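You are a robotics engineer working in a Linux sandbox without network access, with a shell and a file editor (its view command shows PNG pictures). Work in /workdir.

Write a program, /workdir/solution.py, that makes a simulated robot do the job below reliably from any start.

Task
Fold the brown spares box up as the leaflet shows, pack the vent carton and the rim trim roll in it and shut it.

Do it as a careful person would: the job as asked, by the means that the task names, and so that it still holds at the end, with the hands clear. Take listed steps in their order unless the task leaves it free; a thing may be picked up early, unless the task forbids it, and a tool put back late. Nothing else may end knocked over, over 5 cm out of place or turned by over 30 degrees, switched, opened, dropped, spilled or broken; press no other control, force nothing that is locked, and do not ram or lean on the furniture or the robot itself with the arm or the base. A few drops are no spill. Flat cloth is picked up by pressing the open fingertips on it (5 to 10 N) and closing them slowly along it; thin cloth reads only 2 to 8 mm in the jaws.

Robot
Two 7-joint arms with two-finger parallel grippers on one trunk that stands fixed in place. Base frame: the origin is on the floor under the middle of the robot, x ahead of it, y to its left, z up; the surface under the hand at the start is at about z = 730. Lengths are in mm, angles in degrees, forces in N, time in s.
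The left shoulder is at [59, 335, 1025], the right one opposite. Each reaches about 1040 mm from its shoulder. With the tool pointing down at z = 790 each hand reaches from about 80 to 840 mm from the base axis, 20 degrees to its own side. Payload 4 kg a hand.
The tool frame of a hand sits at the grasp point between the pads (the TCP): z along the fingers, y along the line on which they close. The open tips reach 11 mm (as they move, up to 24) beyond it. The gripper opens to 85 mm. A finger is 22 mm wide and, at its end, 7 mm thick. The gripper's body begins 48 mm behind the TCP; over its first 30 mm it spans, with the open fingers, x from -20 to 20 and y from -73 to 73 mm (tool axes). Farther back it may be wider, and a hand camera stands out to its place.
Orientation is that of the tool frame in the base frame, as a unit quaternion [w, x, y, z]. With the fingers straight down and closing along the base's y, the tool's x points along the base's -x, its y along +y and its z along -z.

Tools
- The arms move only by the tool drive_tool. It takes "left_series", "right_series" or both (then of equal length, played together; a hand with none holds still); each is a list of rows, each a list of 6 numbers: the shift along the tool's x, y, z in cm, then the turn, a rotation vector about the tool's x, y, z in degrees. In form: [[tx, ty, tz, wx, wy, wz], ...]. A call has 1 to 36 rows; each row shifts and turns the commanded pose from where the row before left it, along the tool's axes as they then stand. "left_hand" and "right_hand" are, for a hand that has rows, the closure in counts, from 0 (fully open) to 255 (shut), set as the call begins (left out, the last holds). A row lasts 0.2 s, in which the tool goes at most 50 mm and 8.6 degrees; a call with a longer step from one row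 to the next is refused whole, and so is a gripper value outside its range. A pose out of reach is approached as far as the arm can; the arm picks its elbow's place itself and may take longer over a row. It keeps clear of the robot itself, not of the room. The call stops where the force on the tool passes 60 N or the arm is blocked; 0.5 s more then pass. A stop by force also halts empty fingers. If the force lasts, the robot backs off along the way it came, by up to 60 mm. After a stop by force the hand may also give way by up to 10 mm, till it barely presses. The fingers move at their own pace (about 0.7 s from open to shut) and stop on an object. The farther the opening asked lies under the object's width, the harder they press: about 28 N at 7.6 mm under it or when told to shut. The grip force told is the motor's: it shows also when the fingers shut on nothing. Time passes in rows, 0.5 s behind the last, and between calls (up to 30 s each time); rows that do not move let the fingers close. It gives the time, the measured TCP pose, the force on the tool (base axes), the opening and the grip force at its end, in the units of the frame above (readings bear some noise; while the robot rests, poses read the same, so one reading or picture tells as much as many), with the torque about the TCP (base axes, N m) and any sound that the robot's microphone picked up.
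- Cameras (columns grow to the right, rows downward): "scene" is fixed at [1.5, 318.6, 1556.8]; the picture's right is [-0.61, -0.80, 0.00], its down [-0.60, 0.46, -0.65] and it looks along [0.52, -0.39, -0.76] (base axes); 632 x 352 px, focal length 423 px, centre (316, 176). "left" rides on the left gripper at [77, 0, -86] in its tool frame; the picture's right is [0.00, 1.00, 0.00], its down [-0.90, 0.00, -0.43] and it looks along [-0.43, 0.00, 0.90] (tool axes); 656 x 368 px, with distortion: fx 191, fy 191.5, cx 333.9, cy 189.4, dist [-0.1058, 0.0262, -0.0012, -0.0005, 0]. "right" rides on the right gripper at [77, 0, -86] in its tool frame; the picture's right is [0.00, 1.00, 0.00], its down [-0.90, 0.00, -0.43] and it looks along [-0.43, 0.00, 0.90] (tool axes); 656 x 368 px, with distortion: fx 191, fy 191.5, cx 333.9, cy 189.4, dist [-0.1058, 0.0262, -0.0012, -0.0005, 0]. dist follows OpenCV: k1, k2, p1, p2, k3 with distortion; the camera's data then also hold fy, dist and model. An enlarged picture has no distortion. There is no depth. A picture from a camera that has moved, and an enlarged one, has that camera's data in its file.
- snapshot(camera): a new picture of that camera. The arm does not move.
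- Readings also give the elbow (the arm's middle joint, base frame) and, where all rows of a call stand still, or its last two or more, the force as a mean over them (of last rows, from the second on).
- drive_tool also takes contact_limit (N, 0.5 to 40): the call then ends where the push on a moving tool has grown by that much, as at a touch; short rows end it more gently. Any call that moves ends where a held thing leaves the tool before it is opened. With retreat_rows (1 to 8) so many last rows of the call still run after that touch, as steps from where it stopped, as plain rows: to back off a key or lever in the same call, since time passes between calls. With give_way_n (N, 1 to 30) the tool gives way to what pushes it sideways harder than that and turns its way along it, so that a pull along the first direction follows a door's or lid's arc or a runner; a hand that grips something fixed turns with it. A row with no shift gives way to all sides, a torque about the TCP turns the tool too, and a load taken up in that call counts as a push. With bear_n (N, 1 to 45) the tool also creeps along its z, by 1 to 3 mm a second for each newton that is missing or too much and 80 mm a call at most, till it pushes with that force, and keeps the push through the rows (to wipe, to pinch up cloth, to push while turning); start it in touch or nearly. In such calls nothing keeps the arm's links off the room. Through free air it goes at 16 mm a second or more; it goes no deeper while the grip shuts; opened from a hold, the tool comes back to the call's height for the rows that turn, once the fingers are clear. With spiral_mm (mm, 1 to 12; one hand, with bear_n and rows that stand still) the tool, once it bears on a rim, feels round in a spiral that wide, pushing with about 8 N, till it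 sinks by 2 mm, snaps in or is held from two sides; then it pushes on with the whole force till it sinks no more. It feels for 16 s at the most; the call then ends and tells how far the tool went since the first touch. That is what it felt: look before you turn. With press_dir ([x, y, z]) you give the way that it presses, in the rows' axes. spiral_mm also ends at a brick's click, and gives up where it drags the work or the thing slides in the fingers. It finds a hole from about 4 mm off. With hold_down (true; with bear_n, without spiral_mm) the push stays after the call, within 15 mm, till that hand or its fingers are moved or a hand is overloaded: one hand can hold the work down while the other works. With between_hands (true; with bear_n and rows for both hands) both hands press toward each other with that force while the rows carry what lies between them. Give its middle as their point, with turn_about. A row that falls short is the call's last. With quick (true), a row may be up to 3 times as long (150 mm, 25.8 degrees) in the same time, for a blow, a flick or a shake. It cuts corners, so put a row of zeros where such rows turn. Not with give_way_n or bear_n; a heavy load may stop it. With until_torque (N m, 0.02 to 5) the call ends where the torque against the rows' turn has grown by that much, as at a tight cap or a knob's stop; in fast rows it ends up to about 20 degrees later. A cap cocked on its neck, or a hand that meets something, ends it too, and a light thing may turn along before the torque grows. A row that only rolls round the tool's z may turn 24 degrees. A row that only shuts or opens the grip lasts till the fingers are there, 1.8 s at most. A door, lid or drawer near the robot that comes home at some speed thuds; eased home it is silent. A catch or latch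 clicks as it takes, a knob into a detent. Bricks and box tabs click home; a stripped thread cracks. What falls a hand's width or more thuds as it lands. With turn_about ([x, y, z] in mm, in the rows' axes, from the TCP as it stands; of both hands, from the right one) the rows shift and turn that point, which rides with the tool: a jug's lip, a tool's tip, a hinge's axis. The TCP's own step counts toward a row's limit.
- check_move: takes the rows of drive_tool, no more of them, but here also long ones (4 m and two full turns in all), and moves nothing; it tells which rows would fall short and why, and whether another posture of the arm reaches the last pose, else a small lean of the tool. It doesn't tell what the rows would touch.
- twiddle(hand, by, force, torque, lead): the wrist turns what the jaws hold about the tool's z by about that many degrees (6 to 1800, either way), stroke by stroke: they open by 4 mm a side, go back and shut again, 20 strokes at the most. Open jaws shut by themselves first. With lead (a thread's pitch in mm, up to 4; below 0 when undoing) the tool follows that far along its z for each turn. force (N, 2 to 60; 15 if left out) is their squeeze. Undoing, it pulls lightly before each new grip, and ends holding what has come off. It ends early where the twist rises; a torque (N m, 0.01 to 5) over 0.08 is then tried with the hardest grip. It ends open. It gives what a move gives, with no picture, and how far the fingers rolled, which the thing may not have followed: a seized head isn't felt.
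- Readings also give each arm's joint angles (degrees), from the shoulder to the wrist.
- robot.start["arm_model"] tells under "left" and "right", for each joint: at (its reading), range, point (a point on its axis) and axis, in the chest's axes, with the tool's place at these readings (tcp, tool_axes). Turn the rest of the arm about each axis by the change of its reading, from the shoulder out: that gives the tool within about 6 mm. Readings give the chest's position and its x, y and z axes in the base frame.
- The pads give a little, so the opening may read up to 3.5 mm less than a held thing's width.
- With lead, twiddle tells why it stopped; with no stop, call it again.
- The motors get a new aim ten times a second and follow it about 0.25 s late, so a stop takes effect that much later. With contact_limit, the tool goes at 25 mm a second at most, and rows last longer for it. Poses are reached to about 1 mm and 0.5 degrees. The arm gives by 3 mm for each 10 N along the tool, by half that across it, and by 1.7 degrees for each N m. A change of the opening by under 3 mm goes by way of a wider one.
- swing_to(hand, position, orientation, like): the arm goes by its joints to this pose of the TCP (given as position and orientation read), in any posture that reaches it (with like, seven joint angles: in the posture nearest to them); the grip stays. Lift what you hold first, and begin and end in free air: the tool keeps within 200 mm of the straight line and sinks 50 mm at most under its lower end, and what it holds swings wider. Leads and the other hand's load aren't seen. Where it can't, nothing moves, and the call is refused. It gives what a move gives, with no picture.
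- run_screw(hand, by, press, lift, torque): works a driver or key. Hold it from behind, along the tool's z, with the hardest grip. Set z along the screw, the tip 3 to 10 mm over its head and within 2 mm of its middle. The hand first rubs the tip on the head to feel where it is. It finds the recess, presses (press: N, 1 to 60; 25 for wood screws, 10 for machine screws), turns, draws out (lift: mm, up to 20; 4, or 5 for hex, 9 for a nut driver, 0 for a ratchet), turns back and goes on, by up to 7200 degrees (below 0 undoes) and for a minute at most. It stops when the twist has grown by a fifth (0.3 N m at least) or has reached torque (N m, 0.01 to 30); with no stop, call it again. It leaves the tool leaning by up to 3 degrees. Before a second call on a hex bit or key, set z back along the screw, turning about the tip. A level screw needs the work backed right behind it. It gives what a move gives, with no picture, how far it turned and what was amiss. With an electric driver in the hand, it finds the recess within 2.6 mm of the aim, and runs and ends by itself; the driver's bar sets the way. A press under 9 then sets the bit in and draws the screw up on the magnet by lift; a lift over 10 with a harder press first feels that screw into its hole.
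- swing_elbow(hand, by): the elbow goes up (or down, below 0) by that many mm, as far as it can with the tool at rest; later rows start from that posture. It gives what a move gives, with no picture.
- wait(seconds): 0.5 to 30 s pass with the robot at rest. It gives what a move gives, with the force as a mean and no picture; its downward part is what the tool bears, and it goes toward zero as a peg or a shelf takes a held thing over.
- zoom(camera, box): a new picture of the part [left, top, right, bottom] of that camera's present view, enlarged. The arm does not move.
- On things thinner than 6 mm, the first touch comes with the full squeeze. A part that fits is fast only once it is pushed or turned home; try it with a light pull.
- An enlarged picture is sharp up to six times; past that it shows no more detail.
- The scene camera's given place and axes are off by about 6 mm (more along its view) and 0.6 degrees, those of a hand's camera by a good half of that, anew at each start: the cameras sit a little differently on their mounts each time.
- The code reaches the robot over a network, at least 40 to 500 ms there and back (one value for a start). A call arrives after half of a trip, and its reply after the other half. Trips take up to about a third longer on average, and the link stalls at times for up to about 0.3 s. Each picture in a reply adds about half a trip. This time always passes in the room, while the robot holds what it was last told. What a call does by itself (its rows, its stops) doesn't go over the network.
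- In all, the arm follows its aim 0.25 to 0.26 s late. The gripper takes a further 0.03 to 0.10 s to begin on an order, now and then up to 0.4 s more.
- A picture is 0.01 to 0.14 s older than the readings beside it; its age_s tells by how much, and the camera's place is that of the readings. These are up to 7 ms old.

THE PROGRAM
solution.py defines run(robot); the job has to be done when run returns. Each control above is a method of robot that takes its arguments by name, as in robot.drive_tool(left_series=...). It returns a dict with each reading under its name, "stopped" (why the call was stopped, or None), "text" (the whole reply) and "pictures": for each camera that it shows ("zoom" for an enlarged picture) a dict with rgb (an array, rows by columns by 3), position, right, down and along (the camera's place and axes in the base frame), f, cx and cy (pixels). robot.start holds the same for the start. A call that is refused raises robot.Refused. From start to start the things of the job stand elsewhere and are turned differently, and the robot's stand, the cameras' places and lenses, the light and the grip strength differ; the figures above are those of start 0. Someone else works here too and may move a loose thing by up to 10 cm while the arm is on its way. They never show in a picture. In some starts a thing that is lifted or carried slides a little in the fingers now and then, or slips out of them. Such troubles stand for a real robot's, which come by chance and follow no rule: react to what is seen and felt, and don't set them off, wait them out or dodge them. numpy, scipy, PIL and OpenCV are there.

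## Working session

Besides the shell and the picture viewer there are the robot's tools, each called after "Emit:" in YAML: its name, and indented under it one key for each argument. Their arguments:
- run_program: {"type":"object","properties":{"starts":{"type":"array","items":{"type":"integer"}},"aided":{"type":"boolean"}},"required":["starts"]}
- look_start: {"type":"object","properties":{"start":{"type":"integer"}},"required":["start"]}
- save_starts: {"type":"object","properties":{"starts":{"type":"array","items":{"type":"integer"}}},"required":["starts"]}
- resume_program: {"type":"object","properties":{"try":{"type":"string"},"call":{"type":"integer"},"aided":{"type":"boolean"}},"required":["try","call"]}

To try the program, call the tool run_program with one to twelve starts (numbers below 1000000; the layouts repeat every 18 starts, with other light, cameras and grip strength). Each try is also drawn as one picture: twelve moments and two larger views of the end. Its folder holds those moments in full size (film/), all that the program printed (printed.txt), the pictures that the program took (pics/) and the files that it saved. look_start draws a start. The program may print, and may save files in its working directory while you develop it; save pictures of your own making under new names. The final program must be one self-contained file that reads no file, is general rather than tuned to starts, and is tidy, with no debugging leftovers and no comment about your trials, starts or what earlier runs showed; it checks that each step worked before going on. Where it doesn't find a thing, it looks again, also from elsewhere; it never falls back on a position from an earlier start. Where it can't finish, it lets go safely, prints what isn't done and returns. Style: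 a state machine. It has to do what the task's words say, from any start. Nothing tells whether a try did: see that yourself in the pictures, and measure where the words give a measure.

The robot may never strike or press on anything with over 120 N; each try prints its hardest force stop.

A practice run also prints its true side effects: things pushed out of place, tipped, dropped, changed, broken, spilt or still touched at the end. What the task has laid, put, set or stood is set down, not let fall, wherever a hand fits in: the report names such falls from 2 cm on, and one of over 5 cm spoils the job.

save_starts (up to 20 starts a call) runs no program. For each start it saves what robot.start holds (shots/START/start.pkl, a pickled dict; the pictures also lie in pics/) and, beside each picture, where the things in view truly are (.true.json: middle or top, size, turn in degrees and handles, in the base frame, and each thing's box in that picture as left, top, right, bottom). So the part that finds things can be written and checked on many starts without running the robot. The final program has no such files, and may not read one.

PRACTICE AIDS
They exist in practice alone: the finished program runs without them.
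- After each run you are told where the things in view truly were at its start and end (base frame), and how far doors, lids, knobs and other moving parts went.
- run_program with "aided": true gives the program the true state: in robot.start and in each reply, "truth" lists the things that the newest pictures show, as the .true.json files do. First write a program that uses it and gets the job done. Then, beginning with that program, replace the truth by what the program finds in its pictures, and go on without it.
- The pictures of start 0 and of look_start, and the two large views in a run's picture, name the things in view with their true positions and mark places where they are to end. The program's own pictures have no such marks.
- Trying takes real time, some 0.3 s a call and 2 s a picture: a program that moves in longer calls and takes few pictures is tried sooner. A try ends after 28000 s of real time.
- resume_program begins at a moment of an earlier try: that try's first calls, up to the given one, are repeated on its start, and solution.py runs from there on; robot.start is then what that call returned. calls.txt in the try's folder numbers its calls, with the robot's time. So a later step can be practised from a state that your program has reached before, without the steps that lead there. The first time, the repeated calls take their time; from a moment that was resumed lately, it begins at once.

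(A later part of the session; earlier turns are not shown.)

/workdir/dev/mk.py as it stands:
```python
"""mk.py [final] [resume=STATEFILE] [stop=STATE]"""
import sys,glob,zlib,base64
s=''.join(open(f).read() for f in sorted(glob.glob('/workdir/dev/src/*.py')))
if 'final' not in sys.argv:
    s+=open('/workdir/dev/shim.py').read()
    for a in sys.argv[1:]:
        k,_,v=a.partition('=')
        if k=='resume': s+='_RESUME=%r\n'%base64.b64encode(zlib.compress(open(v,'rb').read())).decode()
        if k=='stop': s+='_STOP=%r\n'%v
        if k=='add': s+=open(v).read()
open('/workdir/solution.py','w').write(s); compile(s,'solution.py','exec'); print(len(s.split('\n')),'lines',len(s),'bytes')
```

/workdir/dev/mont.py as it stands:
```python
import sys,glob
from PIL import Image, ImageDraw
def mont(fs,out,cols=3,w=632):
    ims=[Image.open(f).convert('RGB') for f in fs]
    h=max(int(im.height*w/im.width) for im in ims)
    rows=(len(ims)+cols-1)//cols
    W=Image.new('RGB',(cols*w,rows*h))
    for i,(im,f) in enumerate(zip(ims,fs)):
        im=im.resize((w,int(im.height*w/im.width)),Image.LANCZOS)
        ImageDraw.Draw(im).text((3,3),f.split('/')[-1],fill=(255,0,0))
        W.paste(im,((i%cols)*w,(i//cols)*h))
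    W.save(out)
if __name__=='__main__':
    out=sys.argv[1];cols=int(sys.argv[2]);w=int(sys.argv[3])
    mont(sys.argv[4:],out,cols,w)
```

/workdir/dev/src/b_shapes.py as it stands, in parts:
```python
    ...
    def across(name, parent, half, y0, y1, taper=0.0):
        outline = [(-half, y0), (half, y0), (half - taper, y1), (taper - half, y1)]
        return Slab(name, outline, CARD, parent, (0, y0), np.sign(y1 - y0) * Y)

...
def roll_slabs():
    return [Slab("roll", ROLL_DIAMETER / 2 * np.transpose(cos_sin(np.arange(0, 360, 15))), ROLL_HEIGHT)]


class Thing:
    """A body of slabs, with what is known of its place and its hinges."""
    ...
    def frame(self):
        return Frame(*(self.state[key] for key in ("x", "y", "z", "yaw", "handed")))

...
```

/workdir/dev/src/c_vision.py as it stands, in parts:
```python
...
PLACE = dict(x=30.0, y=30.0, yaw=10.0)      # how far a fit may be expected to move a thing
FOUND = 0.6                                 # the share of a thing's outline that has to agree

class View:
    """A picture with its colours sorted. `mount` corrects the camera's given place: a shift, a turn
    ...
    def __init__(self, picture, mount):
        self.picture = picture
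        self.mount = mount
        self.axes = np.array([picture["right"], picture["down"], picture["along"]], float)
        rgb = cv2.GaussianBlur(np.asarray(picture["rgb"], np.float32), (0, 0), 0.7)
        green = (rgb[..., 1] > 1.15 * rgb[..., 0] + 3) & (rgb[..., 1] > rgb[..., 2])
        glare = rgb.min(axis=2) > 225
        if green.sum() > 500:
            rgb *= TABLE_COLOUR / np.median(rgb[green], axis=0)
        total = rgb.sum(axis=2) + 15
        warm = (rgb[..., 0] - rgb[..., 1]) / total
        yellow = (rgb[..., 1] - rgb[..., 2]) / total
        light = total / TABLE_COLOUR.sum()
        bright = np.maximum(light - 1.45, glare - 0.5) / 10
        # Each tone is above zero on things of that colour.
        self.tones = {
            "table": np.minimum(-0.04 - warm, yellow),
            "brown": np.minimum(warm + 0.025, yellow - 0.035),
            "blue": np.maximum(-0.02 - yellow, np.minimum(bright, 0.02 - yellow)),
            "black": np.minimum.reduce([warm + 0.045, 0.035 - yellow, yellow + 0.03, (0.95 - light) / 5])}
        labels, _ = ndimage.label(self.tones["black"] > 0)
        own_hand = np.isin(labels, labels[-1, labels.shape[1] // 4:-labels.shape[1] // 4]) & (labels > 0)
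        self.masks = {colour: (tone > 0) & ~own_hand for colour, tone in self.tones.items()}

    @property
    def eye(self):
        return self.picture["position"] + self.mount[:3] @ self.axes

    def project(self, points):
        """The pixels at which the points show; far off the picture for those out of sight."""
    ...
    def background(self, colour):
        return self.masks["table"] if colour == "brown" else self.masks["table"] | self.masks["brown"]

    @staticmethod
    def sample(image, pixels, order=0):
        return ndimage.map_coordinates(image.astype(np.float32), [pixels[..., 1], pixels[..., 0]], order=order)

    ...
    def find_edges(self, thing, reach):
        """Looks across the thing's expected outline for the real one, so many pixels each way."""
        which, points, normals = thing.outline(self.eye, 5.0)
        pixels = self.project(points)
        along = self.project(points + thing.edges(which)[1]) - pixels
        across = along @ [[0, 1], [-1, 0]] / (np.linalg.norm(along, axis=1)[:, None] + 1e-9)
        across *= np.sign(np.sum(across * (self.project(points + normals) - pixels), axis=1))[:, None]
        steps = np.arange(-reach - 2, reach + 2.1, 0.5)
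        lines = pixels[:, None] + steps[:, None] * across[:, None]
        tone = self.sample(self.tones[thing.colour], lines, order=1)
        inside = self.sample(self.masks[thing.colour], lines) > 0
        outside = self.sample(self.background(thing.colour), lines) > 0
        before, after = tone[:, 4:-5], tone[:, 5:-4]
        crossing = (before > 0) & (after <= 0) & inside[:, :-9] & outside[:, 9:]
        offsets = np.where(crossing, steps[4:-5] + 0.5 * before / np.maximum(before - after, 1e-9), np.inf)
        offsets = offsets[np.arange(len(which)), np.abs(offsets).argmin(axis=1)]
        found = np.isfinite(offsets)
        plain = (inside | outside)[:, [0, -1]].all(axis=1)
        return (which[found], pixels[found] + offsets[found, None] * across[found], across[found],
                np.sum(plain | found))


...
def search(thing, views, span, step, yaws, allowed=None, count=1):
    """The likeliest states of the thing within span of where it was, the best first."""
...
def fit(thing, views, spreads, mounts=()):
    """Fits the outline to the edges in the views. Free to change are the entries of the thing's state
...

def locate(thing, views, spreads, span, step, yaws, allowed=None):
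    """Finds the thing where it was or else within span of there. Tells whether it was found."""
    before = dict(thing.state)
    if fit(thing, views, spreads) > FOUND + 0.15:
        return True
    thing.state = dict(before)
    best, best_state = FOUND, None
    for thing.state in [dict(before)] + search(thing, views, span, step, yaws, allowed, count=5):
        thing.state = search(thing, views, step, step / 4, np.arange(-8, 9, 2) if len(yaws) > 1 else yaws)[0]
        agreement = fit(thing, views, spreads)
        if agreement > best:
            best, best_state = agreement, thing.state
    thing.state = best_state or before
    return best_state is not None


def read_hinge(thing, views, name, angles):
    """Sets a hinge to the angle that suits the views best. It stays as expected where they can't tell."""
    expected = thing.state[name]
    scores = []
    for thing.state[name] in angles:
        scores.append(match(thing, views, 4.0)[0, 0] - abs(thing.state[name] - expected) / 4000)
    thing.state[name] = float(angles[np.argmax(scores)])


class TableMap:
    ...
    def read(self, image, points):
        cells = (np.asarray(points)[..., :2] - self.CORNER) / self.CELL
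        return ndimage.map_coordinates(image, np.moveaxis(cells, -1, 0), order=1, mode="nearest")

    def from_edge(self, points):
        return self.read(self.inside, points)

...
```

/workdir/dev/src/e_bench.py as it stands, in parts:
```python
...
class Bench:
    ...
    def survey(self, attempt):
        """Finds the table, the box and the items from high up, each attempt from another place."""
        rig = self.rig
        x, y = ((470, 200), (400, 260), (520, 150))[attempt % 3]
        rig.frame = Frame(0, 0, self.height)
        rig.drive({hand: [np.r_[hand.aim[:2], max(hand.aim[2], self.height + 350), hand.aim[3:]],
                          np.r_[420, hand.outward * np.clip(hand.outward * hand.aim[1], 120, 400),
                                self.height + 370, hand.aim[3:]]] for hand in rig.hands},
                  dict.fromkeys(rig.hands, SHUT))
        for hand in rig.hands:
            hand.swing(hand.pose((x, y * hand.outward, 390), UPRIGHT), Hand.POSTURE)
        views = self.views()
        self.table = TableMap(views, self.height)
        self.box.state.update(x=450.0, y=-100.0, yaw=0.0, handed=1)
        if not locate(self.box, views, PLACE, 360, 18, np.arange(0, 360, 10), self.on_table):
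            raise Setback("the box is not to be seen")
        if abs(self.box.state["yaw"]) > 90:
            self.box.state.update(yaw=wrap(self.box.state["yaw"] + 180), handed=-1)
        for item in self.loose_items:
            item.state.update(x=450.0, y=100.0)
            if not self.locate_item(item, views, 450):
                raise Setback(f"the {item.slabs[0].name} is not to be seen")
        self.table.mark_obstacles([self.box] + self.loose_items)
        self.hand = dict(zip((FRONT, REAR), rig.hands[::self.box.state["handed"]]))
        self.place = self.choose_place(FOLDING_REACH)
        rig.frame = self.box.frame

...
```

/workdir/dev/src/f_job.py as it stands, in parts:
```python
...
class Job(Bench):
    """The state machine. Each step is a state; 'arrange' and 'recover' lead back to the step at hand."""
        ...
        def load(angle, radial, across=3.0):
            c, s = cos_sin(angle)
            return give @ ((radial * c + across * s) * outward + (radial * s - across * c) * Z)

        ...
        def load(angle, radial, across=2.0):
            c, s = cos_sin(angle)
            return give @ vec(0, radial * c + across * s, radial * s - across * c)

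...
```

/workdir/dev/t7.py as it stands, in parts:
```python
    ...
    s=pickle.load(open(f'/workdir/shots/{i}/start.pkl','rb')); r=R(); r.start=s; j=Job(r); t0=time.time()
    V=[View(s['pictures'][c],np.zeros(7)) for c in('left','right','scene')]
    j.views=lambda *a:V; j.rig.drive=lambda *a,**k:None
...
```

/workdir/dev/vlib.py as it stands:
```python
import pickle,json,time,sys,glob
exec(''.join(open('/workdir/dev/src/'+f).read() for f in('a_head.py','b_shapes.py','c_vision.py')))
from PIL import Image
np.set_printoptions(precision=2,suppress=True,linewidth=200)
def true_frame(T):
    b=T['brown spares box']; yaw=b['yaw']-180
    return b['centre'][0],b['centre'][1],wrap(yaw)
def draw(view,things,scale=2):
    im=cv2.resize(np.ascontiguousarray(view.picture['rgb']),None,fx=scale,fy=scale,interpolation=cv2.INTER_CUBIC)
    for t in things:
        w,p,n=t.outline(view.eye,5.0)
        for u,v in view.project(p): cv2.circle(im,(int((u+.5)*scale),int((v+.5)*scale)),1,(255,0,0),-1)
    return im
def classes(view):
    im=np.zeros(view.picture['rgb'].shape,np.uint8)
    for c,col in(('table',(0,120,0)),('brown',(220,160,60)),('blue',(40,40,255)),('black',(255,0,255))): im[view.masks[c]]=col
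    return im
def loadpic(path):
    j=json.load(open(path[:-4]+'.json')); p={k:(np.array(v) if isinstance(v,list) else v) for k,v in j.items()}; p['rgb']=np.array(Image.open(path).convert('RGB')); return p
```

```bash
cd /workdir; python3 - <<'E'
import re
p='dev/src/c_vision.py'; s=open(p).read()
old=s[s.index('def locate('):s.index('def read_hinge')]
new='''def locate(thing, views, spreads, span, step, yaws, allowed=None, mounts=()):
    """Finds the thing where it was or else within span of there. Tells whether it was found.
    The given camera mounts are fitted anew along with it."""
    def agreement(state):
        thing.state = dict(state)
        for mount in mounts:
            mount[:] = 0
        return fit(thing, views, spreads, mounts)

    def sharpen(state):
        thing.state = state
        return search(thing, views, step, step / 4, np.arange(-8, 9, 2) if len(yaws) > 1 else yaws)[0]

    before = dict(thing.state)
    if not mounts and agreement(before) > FOUND + 0.15:
        return True
    thing.state = before
    guesses = [sharpen(state) for state in [before] + search(thing, views, span, step, yaws, allowed, count=5)]
    if agreement(max(guesses, key=agreement)) > FOUND:
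        return True
    thing.state = before
    return False


'''
s=s.replace(old,new); open(p,'w').write(s)
p='dev/src/e_bench.py'; s=open(p).read()
s=s.replace("np.arange(0, 360, 10), self.on_table):","np.arange(0, 360, 10), self.on_table, self.mounts.values()):")
open(p,'w').write(s)
p='dev/t7.py'; s=open(p).read()
s=s.replace("V=[View(s['pictures'][c],np.zeros(7)) for c in('left','right','scene')]","j.mounts['scene']=np.zeros(7); V=[View(s['pictures'][c],m) for c,m in zip(('left','right','scene'),j.mounts.values())]")
open(p,'w').write(s)
E
time python3 dev/t7.py
```

```text
0 t=5.4 err [-1.21 -1.32] [-1.14 -0.43] [-1.77 -2.17] place [ 470. -160.] strain 1 0 room 77 edge 26 sweep 14/14
1 the roll is not to be seen
2 the roll is not to be seen
3 t=4.4 err [-1.42 -2.01] [-1.57 -0.61] [ 0.92 -2.12] place [400.  50.] strain 27 0 room 19 edge 52 sweep 66/66 park blue [330. 300.]
4 t=4.5 err [-2.85 -1.02] [-3.93  0.72] [-2.89  0.71] place [460. -10.] strain 4 0 room 31 edge 68 sweep 82/82
5 the roll is not to be seen
6 the roll is not to be seen
7 the roll is not to be seen
8 the roll is not to be seen
9 the carton is not to be seen
10 the roll is not to be seen
11 the roll is not to be seen
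12 the roll is not to be seen
13 the roll is not to be seen
14 the roll is not to be seen
15 the roll is not to be seen
16 the roll is not to be seen
17 t=5.4 err [-1.92 -3.49] [-3.   -3.39] [-2.84 -4.9 ] place [ 450. -150.] strain 8 43 room 134 edge 10 sweep 16/16 park blue [390. 220.] park black [750. 190.]
real	1m26.292s
user	1m22.645s
sys	0m2.500s
```

```bash
cd /workdir; cat dev/vlib.py; cat > dev/t8.py <<'E'
exec(open('/workdir/dev/vlib.py').read())
exec(''.join(open('/workdir/dev/src/'+f).read() for f in('d_motion.py','e_bench.py','f_job.py')))
class R: pass
ims=[]
for i in map(int,sys.argv[1:]):
    s=pickle.load(open(f'/workdir/shots/{i}/start.pkl','rb')); r=R(); r.start=s; j=Job(r)
    j.mounts['scene']=np.zeros(7); V=[View(s['pictures'][c],m) for c,m in zip(('left','right','scene'),j.mounts.values())]
    j.views=lambda *a:V; j.rig.drive=lambda *a,**k:None
    for h in j.rig.hands: h.swing=lambda *a:None
    T={}
    for cam in('scene','left','right'): T.update({t['name']:t for t in json.load(open(f'/workdir/shots/{i}/pics/000_{cam}.true.json'))['things']})
    try: j.survey(0)
    except Setback as e: print(i,e)
    print([m.round(1) for m in j.mounts.values()])
    c=T['rim trim roll']['centre']; row=[]
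    for v in V:
        j.roll.state.update(x=c[0],y=c[1]); q=fit(j.roll,[v],dict(x=30,y=30)); print(i,q,j.roll.frame.origin[:2]-c[:2])
        u=v.project(np.array(c,float)).round().astype(int)
        a=np.pad(v.picture['rgb'],((40,40),(40,40),(0,0)));m=np.pad(np.dstack([v.masks['black'],v.masks['table'],v.masks['blue']])*np.uint8(255),((40,40),(40,40),(0,0)))
        u=np.clip(u,0,(631,351))
        row+=[cv2.resize(x[u[1]:u[1]+80,u[0]:u[0]+80],None,fx=3,fy=3,interpolation=0) for x in(a,m)]
    ims.append(np.hstack(row))
Image.fromarray(np.vstack(ims)).save('/workdir/m1.png')
E
python3 dev/t8.py 1 2 12
```

```text
import pickle,json,time,sys,glob
exec(''.join(open('/workdir/dev/src/'+f).read() for f in('a_head.py','b_shapes.py','c_vision.py')))
from PIL import Image
np.set_printoptions(precision=2,suppress=True,linewidth=200)
def true_frame(T):
    b=T['brown spares box']; yaw=b['yaw']-180
    return b['centre'][0],b['centre'][1],wrap(yaw)
def draw(view,things,scale=2):
    im=cv2.resize(np.ascontiguousarray(view.picture['rgb']),None,fx=scale,fy=scale,interpolation=cv2.INTER_CUBIC)
    for t in things:
        w,p,n=t.outline(view.eye,5.0)
        for u,v in view.project(p): cv2.circle(im,(int((u+.5)*scale),int((v+.5)*scale)),1,(255,0,0),-1)
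    return im
def classes(view):
    im=np.zeros(view.picture['rgb'].shape,np.uint8)
    for c,col in(('table',(0,120,0)),('brown',(220,160,60)),('blue',(40,40,255)),('black',(255,0,255))): im[view.masks[c]]=col
    return im
def loadpic(path):
    j=json.load(open(path[:-4]+'.json')); p={k:(np.array(v) if isinstance(v,list) else v) for k,v in j.items()}; p['rgb']=np.array(Image.open(path).convert('RGB')); return p
1 the roll is not to be seen
[array([ 0.3, -0.9, -1.4, -0.1, -0.2, -0.1,  0.2]), array([-1.8,  1.8,  2.7,  0.1, -0.3, -0.2,  0.4]), array([-1.4, -0.3,  4.9,  0.1,  0.1,  0.1,  0.3])]
1 0.6904761904761905 [ 0.86 -5.13]
1 0.6363636363636364 [-5.43 -3.3 ]
1 0.4117647058823529 [ 1.82 10.1 ]
2 the roll is not to be seen
[array([ 1.8,  1.3,  1.6, -0.1,  0.1,  0.2,  0.1]), array([-2.4, -1.1, -2.4,  0. ,  0.4,  0.1,  0.4]), array([-0.4,  0.3, -1.6,  0.2,  0.1, -0. ,  0.3])]
2 0.7804878048780488 [ 0.62 -3.45]
2 0.6216216216216216 [0.63 7.39]
2 0.5588235294117647 [ 6.97 -4.34]
12 the roll is not to be seen
[array([ 2.1,  1.2,  2. ,  0.1, -0.1, -0. ,  0.3]), array([ 0.7,  0.6, -5.3,  0.3, -0.2, -0.2,  0.3]), array([ 0.8,  5.2,  2.6, -0.2,  0.2,  0.1,  0.4])]
12 0.7804878048780488 [ 2.51 -2.7 ]
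12 0.6486486486486487 [0.8  5.67]
12 0.5135135135135135 [6.45 6.89]
```

View /workdir/m1.png

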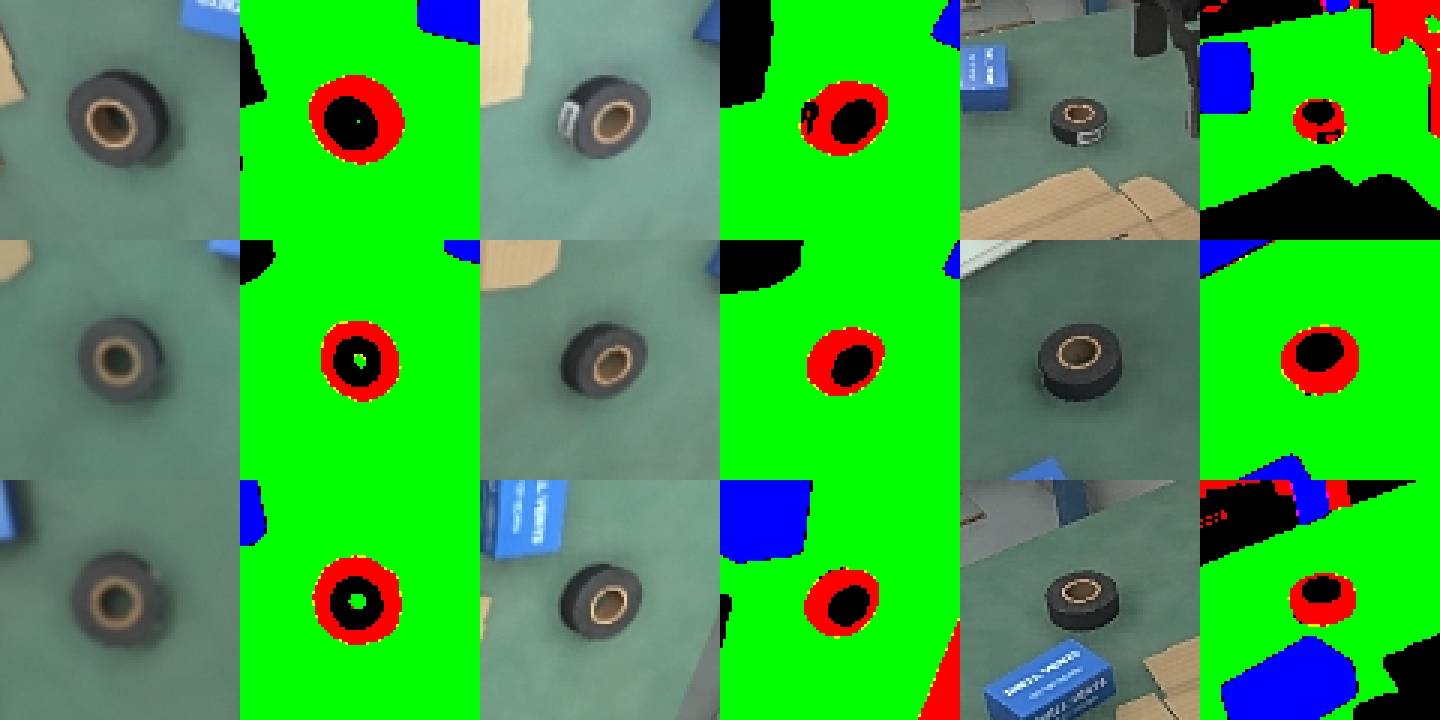

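```bash
cd /workdir; python3 - <<'E'
import json
for i in range(18):
    T={}
    for cam in('scene','left','right'): T.update({t['name']:t for t in json.load(open(f'/workdir/shots/{i}/pics/000_{cam}.true.json'))['things']})
    print(i,[(T[n].get('size'),T[n]['centre'][2],T[n].get('tilt')) for n in('rim trim roll','vent carton','brown spares box')])
print(T['rim trim roll']); print(T.keys())
E
```

```text
0 [([56.0, 56.0, 20.0], 740.0, 0), ([80.0, 48.0, 28.0], 744.0, 0), ([193.0, 163.0, 3.0], 731.0, 0)]
1 [([56.0, 56.0, 20.0], 740.0, 0), ([80.0, 48.0, 28.0], 744.0, 0), ([193.0, 163.0, 3.0], 731.0, 0)]
2 [([56.0, 56.0, 20.0], 740.0, 0), ([80.0, 48.0, 28.0], 744.0, 0), ([193.0, 163.0, 3.0], 731.0, 0)]
3 [([56.0, 56.0, 20.0], 740.0, 0), ([80.0, 48.0, 28.0], 744.0, 0), ([193.0, 163.0, 3.0], 731.0, 0)]
4 [([56.0, 56.0, 20.0], 740.0, 0), ([80.0, 48.0, 28.0], 744.0, 0), ([193.0, 163.0, 3.0], 731.0, 0)]
5 [([56.0, 56.0, 20.0], 740.0, 0), ([80.0, 48.0, 28.0], 744.0, 0), ([193.0, 163.0, 3.0], 731.0, 0)]
6 [([56.0, 56.0, 20.0], 740.0, 0), ([80.0, 48.0, 28.0], 744.0, 0), ([193.0, 163.0, 3.0], 731.0, 0)]
7 [([56.0, 56.0, 20.0], 740.0, 0), ([80.0, 48.0, 28.0], 744.0, 0), ([193.0, 163.0, 3.0], 731.0, 0)]
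8 [([56.0, 56.0, 20.0], 740.0, 0), ([80.0, 48.0, 28.0], 744.0, 0), ([193.0, 163.0, 3.0], 731.0, 0)]
9 [([56.0, 56.0, 20.0], 740.0, 0), ([80.0, 48.0, 28.0], 744.0, 0), ([193.0, 163.0, 3.0], 731.0, 0)]
10 [([56.0, 56.0, 20.0], 740.0, 0), ([80.0, 48.0, 28.0], 744.0, 0), ([193.0, 163.0, 3.0], 731.0, 0)]
11 [([56.0, 56.0, 20.0], 740.0, 0), ([80.0, 48.0, 28.0], 744.0, 0), ([193.0, 163.0, 3.0], 731.0, 0)]
12 [([56.0, 56.0, 20.0], 740.0, 0), ([80.0, 48.0, 28.0], 744.0, 0), ([193.0, 163.0, 3.0], 731.0, 0)]
13 [([56.0, 56.0, 20.0], 740.0, 0), ([80.0, 48.0, 28.0], 744.0, 0), ([193.0, 163.0, 3.0], 731.0, 0)]
14 [([56.0, 56.0, 20.0], 740.0, 0), ([80.0, 48.0, 28.0], 744.0, 0), ([193.0, 163.0, 3.0], 731.0, 0)]
15 [([56.0, 56.0, 20.0], 740.0, 0), ([80.0, 48.0, 28.0], 744.0, 0), ([193.0, 163.0, 3.0], 731.0, 0)]
16 [([56.0, 56.0, 20.0], 740.0, 0), ([80.0, 48.0, 28.0], 744.0, 0), ([193.0, 163.0, 3.0], 731.0, 0)]
17 [([56.0, 56.0, 20.0], 740.0, 0), ([80.0, 48.0, 28.0], 744.0, 0), ([193.0, 163.0, 3.0], 731.0, 0)]
{'name': 'rim trim roll', 'centre': [419.0, 35.0, 740.0], 'size': [56.0, 56.0, 20.0], 'yaw': -87.0, 'tilt': 0, 'foot_top_z': [730.0, 750.0], 'box': [487, 54, 532, 96]}
dict_keys(['brown spares box', 'vent carton', 'brown spares box inside', 'rim trim roll', 'brown spares box front wall', 'brown spares box wall top', 'brown spares box inner wall', 'brown spares box right front ear', 'brown spares box right side', 'brown spares box left lid wing', 'brown spares box left front ear', 'brown spares box left back ear', 'brown spares box left side', 'brown spares box lid', 'brown spares box lid flap', 'brown spares box back wall'])
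```

```bash
cd /workdir; cat > dev/t9.py <<'E'
exec(open('/workdir/dev/vlib.py').read())
ims=[]
for i in map(int,sys.argv[1:]):
    s=pickle.load(open(f'/workdir/shots/{i}/start.pkl','rb'))
    T={}
    for cam in('scene','left','right'): T.update({t['name']:t for t in json.load(open(f'/workdir/shots/{i}/pics/000_{cam}.true.json'))['things']})
    c=T['rim trim roll']['centre']; row=[]
    for cam in('left','right','scene'):
        v=View(s['pictures'][cam],np.zeros(7)); roll=Thing('black',roll_slabs(),5.); roll.state.update(x=c[0],y=c[1])
        u=np.clip(v.project(np.array(c,float)).round().astype(int),0,(631,351))
        for k in(0,1):
            if k: fit(roll,[v],dict(x=30,y=30))
            im=np.pad(draw(v,[roll],4),((120,120),(120,120),(0,0)))
            if k:
                for a in v.find_edges(roll,7)[1]: cv2.circle(im,(int((a[0]+.5)*4)+120,int((a[1]+.5)*4)+120),1,(255,255,0),-1)
            row.append(im[u[1]*4:u[1]*4+240,u[0]*4:u[0]*4+240])
    ims.append(np.hstack(row))
Image.fromarray(np.vstack(ims)).save('/workdir/m1.png')
E
python3 dev/t9.py 1 2 12
```

```text
(no output)
```

View /workdir/m1.png

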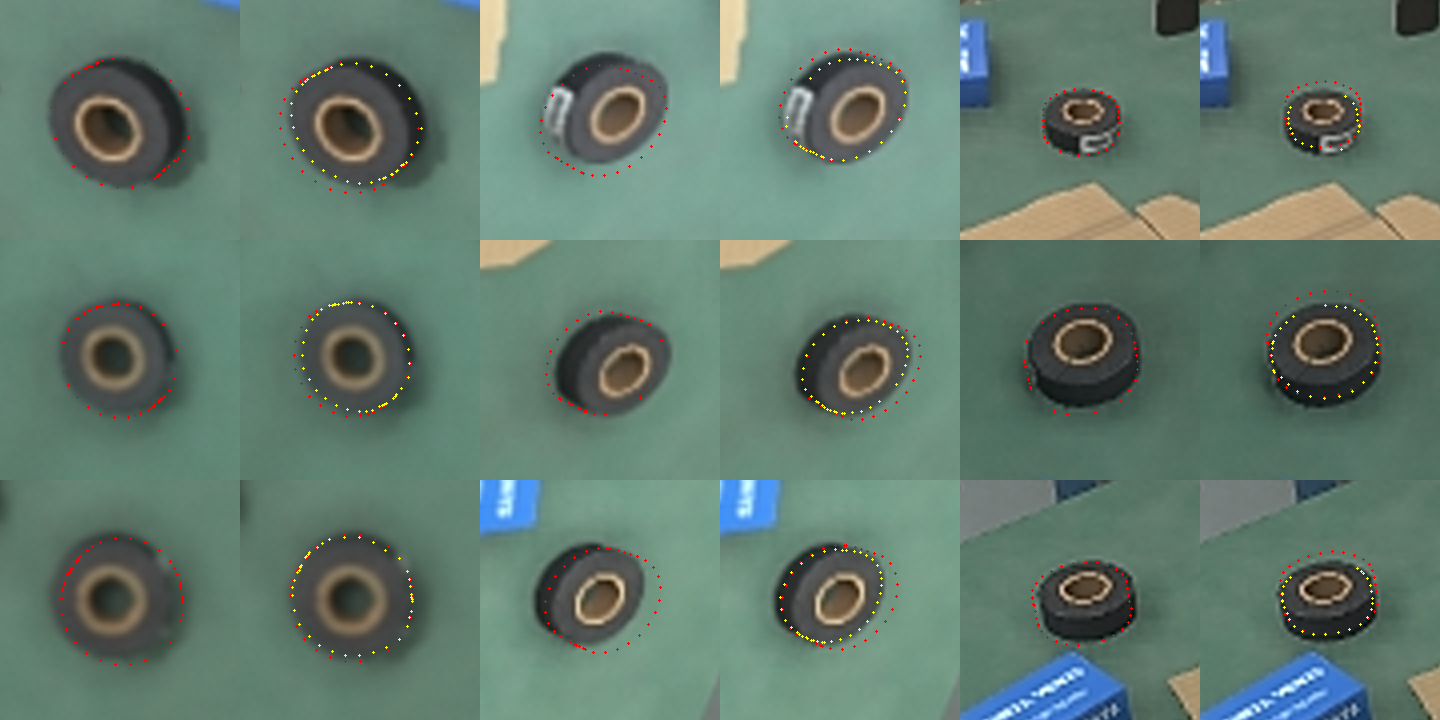

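```bash
cd /workdir; python3 - <<'E'
p='dev/src/c_vision.py'; s=open(p).read()
s=s.replace('''        return (which[found], pixels[found] + offsets[found, None] * across[found], across[found],
                np.sum(plain | found))
''','''        pixels, across = pixels[found] + offsets[found, None] * across[found], across[found]
        if thing.colour == "black":
            pixels = self.halfway(pixels, across)
        return which[found], pixels, across, np.sum(plain | found)

    def halfway(self, pixels, across):
        """In the blur at a dark thing's edge the background's hue prevails: brightness tells the edge better."""
        steps = np.arange(-1.5, 3.6, 0.5)
        light = self.sample(self.green, pixels[:, None] + steps[:, None] * across[:, None], order=1)
        dark = (light[:, -1:] - light) / np.maximum(light[:, -1:] - light[:, :1], 10)
        return pixels + (steps[0] - 0.25 + 0.5 * np.clip(dark, 0, 1).sum(axis=1))[:, None] * across
''')
s=s.replace('''        total = rgb.sum(axis=2) + 15
''','''        self.green = rgb[..., 1]
        total = rgb.sum(axis=2) + 15
''')
open(p,'w').write(s)
E
python3 dev/t8.py 1 2 12;  python3 dev/t7.py
```

```text
[array([ 0.3, -0.9, -1.4, -0.1, -0.2, -0.1,  0.2]), array([-1.8,  1.8,  2.7,  0.1, -0.3, -0.2,  0.4]), array([-1.4, -0.3,  4.9,  0.1,  0.1,  0.1,  0.3])]
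1 0.9047619047619048 [-2.53  0.61]
1 0.9393939393939394 [-2.69 -1.51]
1 0.625 [-2.14 -0.05]
[array([ 1.8,  1.3,  1.6, -0.1,  0.1,  0.2,  0.1]), array([-2.4, -1.1, -2.4,  0. ,  0.4,  0.1,  0.4]), array([-0.4,  0.3, -1.6,  0.2,  0.1, -0. ,  0.3])]
2 0.8292682926829268 [-1.32  0.2 ]
2 0.9459459459459459 [0.35 0.77]
2 0.7428571428571429 [-1.57  1.88]
[array([ 2.1,  1.2,  2. ,  0.1, -0.1, -0. ,  0.3]), array([ 0.7,  0.6, -5.3,  0.3, -0.2, -0.2,  0.3]), array([ 0.8,  5.2,  2.6, -0.2,  0.2,  0.1,  0.4])]
12 0.9534883720930233 [-0.42 -1.34]
12 0.972972972972973 [ 0.05 -1.55]
12 0.8918918918918919 [0.85 0.33]
0 t=5.4 err [-1.21 -1.32] [-1.14 -0.43] [-0.8  -0.83] place [ 470. -160.] strain 1 0 room 77 edge 26 sweep 14/14
1 t=4.1 err [-1.91 -0.74] [-2.25 -0.13] [-2.14 -0.35] place [ 490. -100.] strain 0 0 room 65 edge 42 sweep 75/75
2 t=4.5 err [ 1.02 -0.41] [ 0.74 -1.18] [-0.14  0.81] place [ 440. -200.] strain 28 0 room 11 edge 92 sweep 56/143 park black [550.  50.]
3 t=4.0 err [-1.42 -2.01] [-1.57 -0.61] [-0.52 -2.1 ] place [400.  50.] strain 27 0 room 19 edge 52 sweep 66/66 park blue [330. 300.]
4 t=4.2 err [-2.85 -1.02] [-3.93  0.72] [-2.95  0.03] place [460. -10.] strain 4 0 room 31 edge 68 sweep 82/82
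5 t=4.2 err [-2.54 -0.88] [-1.74 -0.09] [-2.34  1.45] place [380.  70.] strain 30 0 room 11 edge 12 sweep 35/35 park blue [610. 160.] park black [710. 170.]
6 t=4.8 err [-1.23 -3.65] [-1.42 -3.61] [-3.02 -1.64] place [ 450. -140.] strain 1 34 room 35 edge 25 sweep 52/52 park blue [680. 120.] park black [780. 130.]
7 t=4.1 err [-1.54  0.39] [-2.34  1.17] [-0.75  3.13] place [480. -90.] strain 0 0 room 33 edge 32 sweep 23/23
8 t=4.2 err [-1.95  0.67] [0.1  1.26] [ 0.01 -0.54] place [ 430. -190.] strain 30 0 room 14 edge 78 sweep 43/43
9 the carton is not to be seen
10 t=5.3 err [-1.28 -1.09] [-1.38 -0.45] [-2.07 -0.68] place [ 470. -160.] strain 4 0 room 77 edge 30 sweep 17/17
11 the roll is not to be seen
12 t=4.4 err [-0.75 -1.65] [0.06 0.26] [-0.08 -1.43] place [540. -90.] strain 0 0 room 31 edge 88 sweep 67/67
13 t=4.1 err [-0.71 -1.86] [-1.44 -2.45] [-1.12 -0.92] place [ 450. -190.] strain 16 0 room 25 edge 98 sweep 9/14
14 t=4.2 err [-0.02 -0.31] [-1.16 -0.44] [0.24 1.03] place [450. -30.] strain 18 0 room 17 edge 98 sweep 16/16
15 t=3.9 err [-3.3   0.12] [-3.2   0.45] [-3.27  1.55] place [ 460. -170.] strain 6 0 room 55 edge 68 sweep 98/114
16 t=4.0 err [-0.51 -0.4 ] [-1.39  1.06] [0.04 2.16] place [490. -90.] strain 0 0 room 30 edge 42 sweep 50/50
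17 t=4.9 err [-1.92 -3.49] [-3.   -3.39] [-2.12 -1.88] place [ 450. -150.] strain 8 43 room 134 edge 10 sweep 16/16 park blue [390. 220.] park black [750. 190.]
```

```bash
cd /workdir; python3 dev/mont.py m2.png 3 520 shots/9/pics/000_{left,right,scene}.png shots/11/pics/000_{left,right,scene}.png; python3 dev/mk.py
```

```text
1451 lines 72288 bytes
```

View /workdir/m2.png

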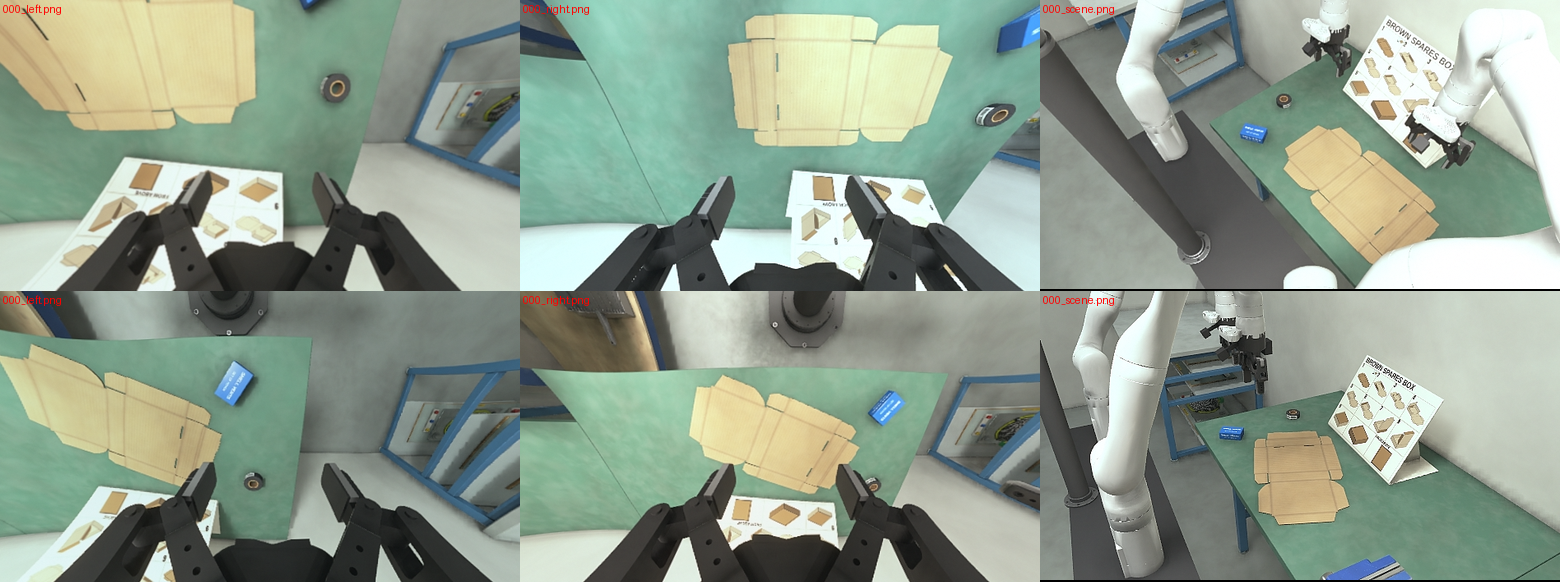

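```bash
cd /workdir; cat > dev/t8.py <<'E'
exec(open('/workdir/dev/vlib.py').read())
exec(''.join(open('/workdir/dev/src/'+f).read() for f in('d_motion.py','e_bench.py','f_job.py')))
class R: pass
ims=[]
for i,name in ((9,'vent carton'),(11,'rim trim roll')):
    s=pickle.load(open(f'/workdir/shots/{i}/start.pkl','rb')); r=R(); r.start=s; j=Job(r)
    j.mounts['scene']=np.zeros(7); V=[View(s['pictures'][c],m) for c,m in zip(('left','right','scene'),j.mounts.values())]
    j.views=lambda *a:V; j.rig.drive=lambda *a,**k:None
    for h in j.rig.hands: h.swing=lambda *a:None
    T={}
    for cam in('scene','left','right'): T.update({t['name']:t for t in json.load(open(f'/workdir/shots/{i}/pics/000_{cam}.true.json'))['things']})
    try: j.survey(0)
    except Setback as e: print(i,e)
    it=j.carton if i==9 else j.roll; c=T[name]['centre']; print(c,T[name]['yaw'],j.table.from_edge(np.array([c])))
    print([(g['x'],g['y'],g['yaw']) for g in search(it,V,450,8,np.arange(0,180,15) if i==9 else [0],j.on_table,5)])
    row=[]
    for v in V+[V]:
        it.state.update(x=c[0],y=c[1],yaw=T[name]['yaw']); q=fit(it,v if v is V else [v],PLACE); print(i,q,it.frame.origin[:2]-c[:2])
    ims.append(np.hstack([classes(v)[:352,:632] for v in V]))
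Image.fromarray(np.vstack(ims)).save('/workdir/m1.png')
E
python3 dev/t8.py
```

```text
9 the carton is not to be seen
[295.0, 208.0, 744.0] -58.0 [103.]
[(np.float64(672.0), np.float64(50.0), np.float64(75.0)), (np.float64(656.0), np.float64(-238.0), np.float64(165.0)), (np.float64(672.0), np.float64(-238.0), np.float64(0.0)), (np.float64(664.0), np.float64(-246.0), np.float64(135.0)), (np.float64(672.0), np.float64(50.0), np.float64(60.0))]
9 0.0 [0. 0.]
9 1.0 [-0.99 -0.34]
9 1.0 [-0.91  0.03]
9 0.9918032786885246 [-0.23  0.19]
11 the roll is not to be seen
[727.0, 183.0, 740.0] -45.0 [149.28]
[(np.float64(728.0), np.float64(186.0), 0.0)]
11 0.6333333333333333 [-3.62  1.1 ]
11 0.0 [0. 0.]
11 0.6666666666666666 [-4.54 -4.81]
11 0.547945205479452 [-2.22  0.62]
```

View /workdir/m1.png

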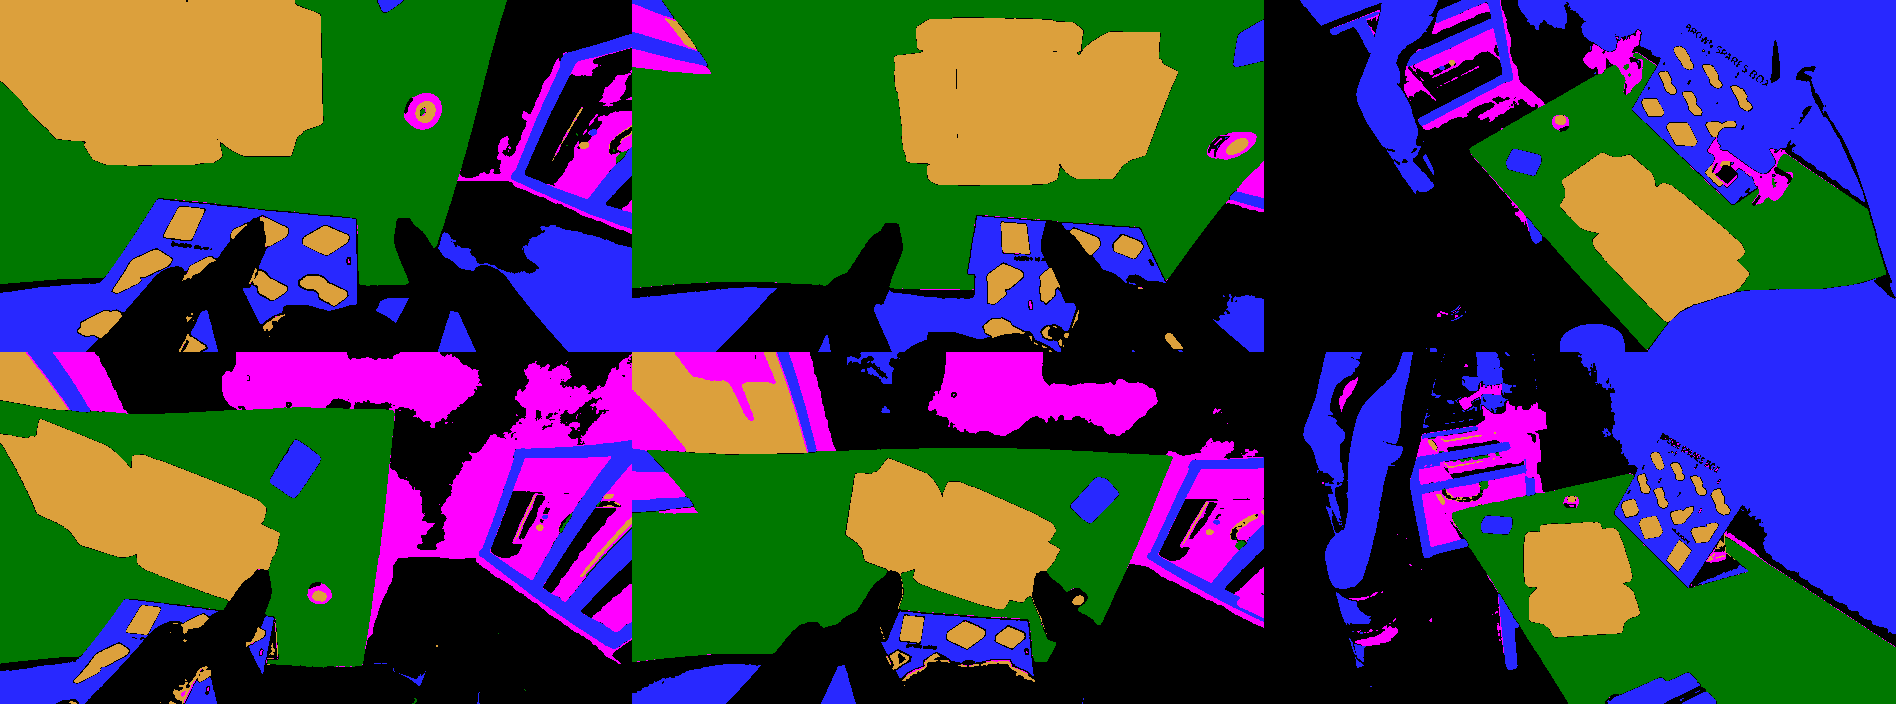

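```bash
cd /workdir; python3 - <<'E'
p='dev/src/c_vision.py'; s=open(p).read()
s=s.replace('''        self.masks = {colour: (tone > 0) & ~own_hand for colour, tone in self.tones.items()}
''','''        self.masks = {colour: (tone > 0) & ~own_hand for colour, tone in self.tones.items()}
        # White counts as blue only where it is print or glare on something blue.
        labels, _ = ndimage.label(self.masks["blue"])
        share = np.bincount(labels.ravel(), (yellow < -0.07).ravel()) / np.bincount(labels.ravel())
        self.masks["blue"] &= share[labels] > 0.15
        self.masks["black"] = ndimage.binary_fill_holes(self.masks["black"]) & ~self.masks["blue"]
''')
s=s.replace('''        return self.masks["table"] if colour == "brown" else self.masks["table"] | self.masks["brown"]
''','''        return (self.masks["table"] | self.masks["brown"]) & ~self.masks[colour]
''')
open(p,'w').write(s)
E
python3 dev/t8.py; python3 dev/mk.py
```

```text
[295.0, 208.0, 744.0] -58.0 [103.]
[(np.float64(292.7596235242797), np.float64(206.18154291366048), np.float64(122.51979596713312)), (np.float64(292.7596235242797), np.float64(206.18154291366048), np.float64(137.51979596713312)), (np.float64(292.7596235242797), np.float64(198.18154291366048), np.float64(152.51979596713312)), (np.float64(292.7596235242797), np.float64(190.18154291366048), np.float64(-162.48020403286688)), (np.float64(292.7596235242797), np.float64(206.18154291366048), np.float64(167.51979596713312))]
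9 0.0 [0. 0.]
9 1.0 [-0.99 -0.34]
9 1.0 [-0.91  0.03]
9 0.9918032786885246 [-0.23  0.19]
11 the roll is not to be seen
[727.0, 183.0, 740.0] -45.0 [149.28]
[(np.float64(728.0), np.float64(186.0), 0.0)]
11 0.6666666666666666 [-3.68  1.1 ]
11 0.0 [0. 0.]
11 0.6666666666666666 [-4.54 -4.82]
11 0.5492957746478874 [-2.41  0.58]
1456 lines 72652 bytes
```

```bash
cd /workdir; sed -i 's/row.append(im\[u\[1\]\*4:u\[1\]\*4+240,u\[0\]\*4:u\[0\]\*4+240\])/row.append(im[u[1]*4+40:u[1]*4+200,u[0]*4+40:u[0]*4+200].repeat(2,0).repeat(2,1)) if k else None/' dev/t9.py; python3 dev/t9.py 11 1 7
```

```text
(no output)
```

View /workdir/m1.png

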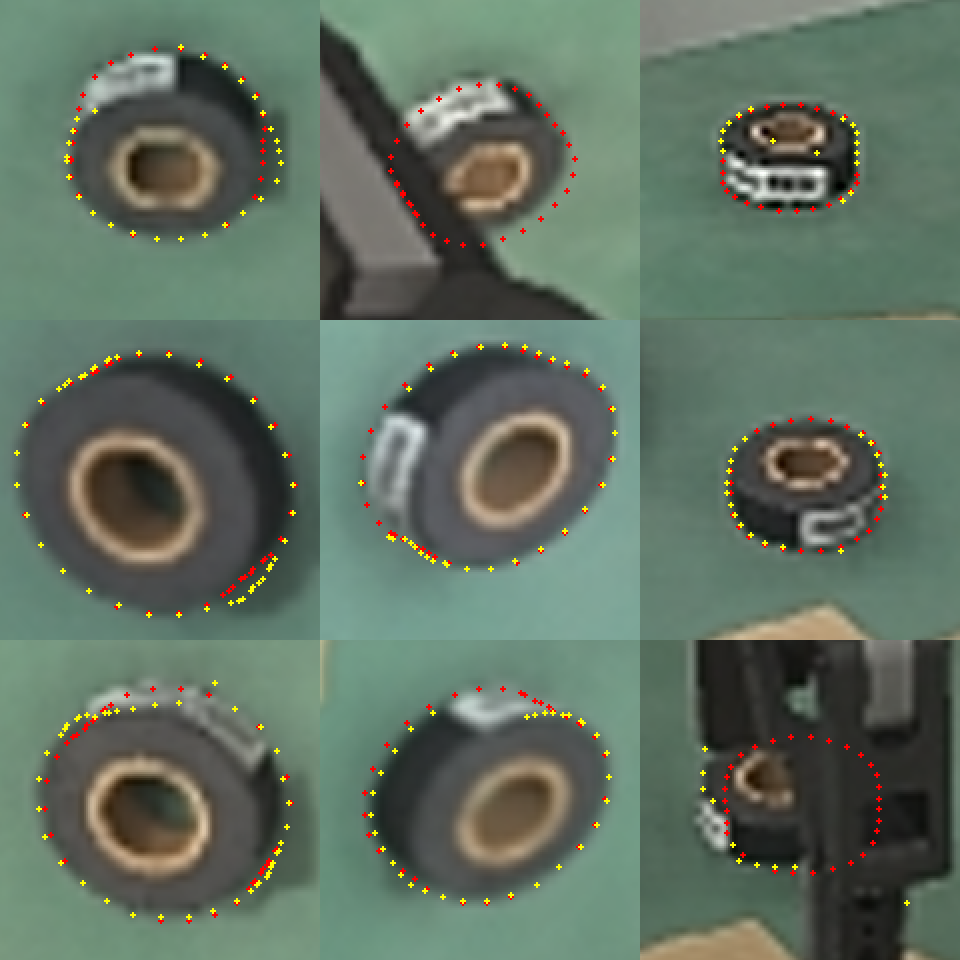

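```bash
cd /workdir; sed -i 's/^FOUND = 0.6 /FOUND = 0.5 /; s/FOUND + 0.15/FOUND + 0.25/' dev/src/c_vision.py; python3 dev/mk.py
```

```text
1456 lines 72652 bytes
```

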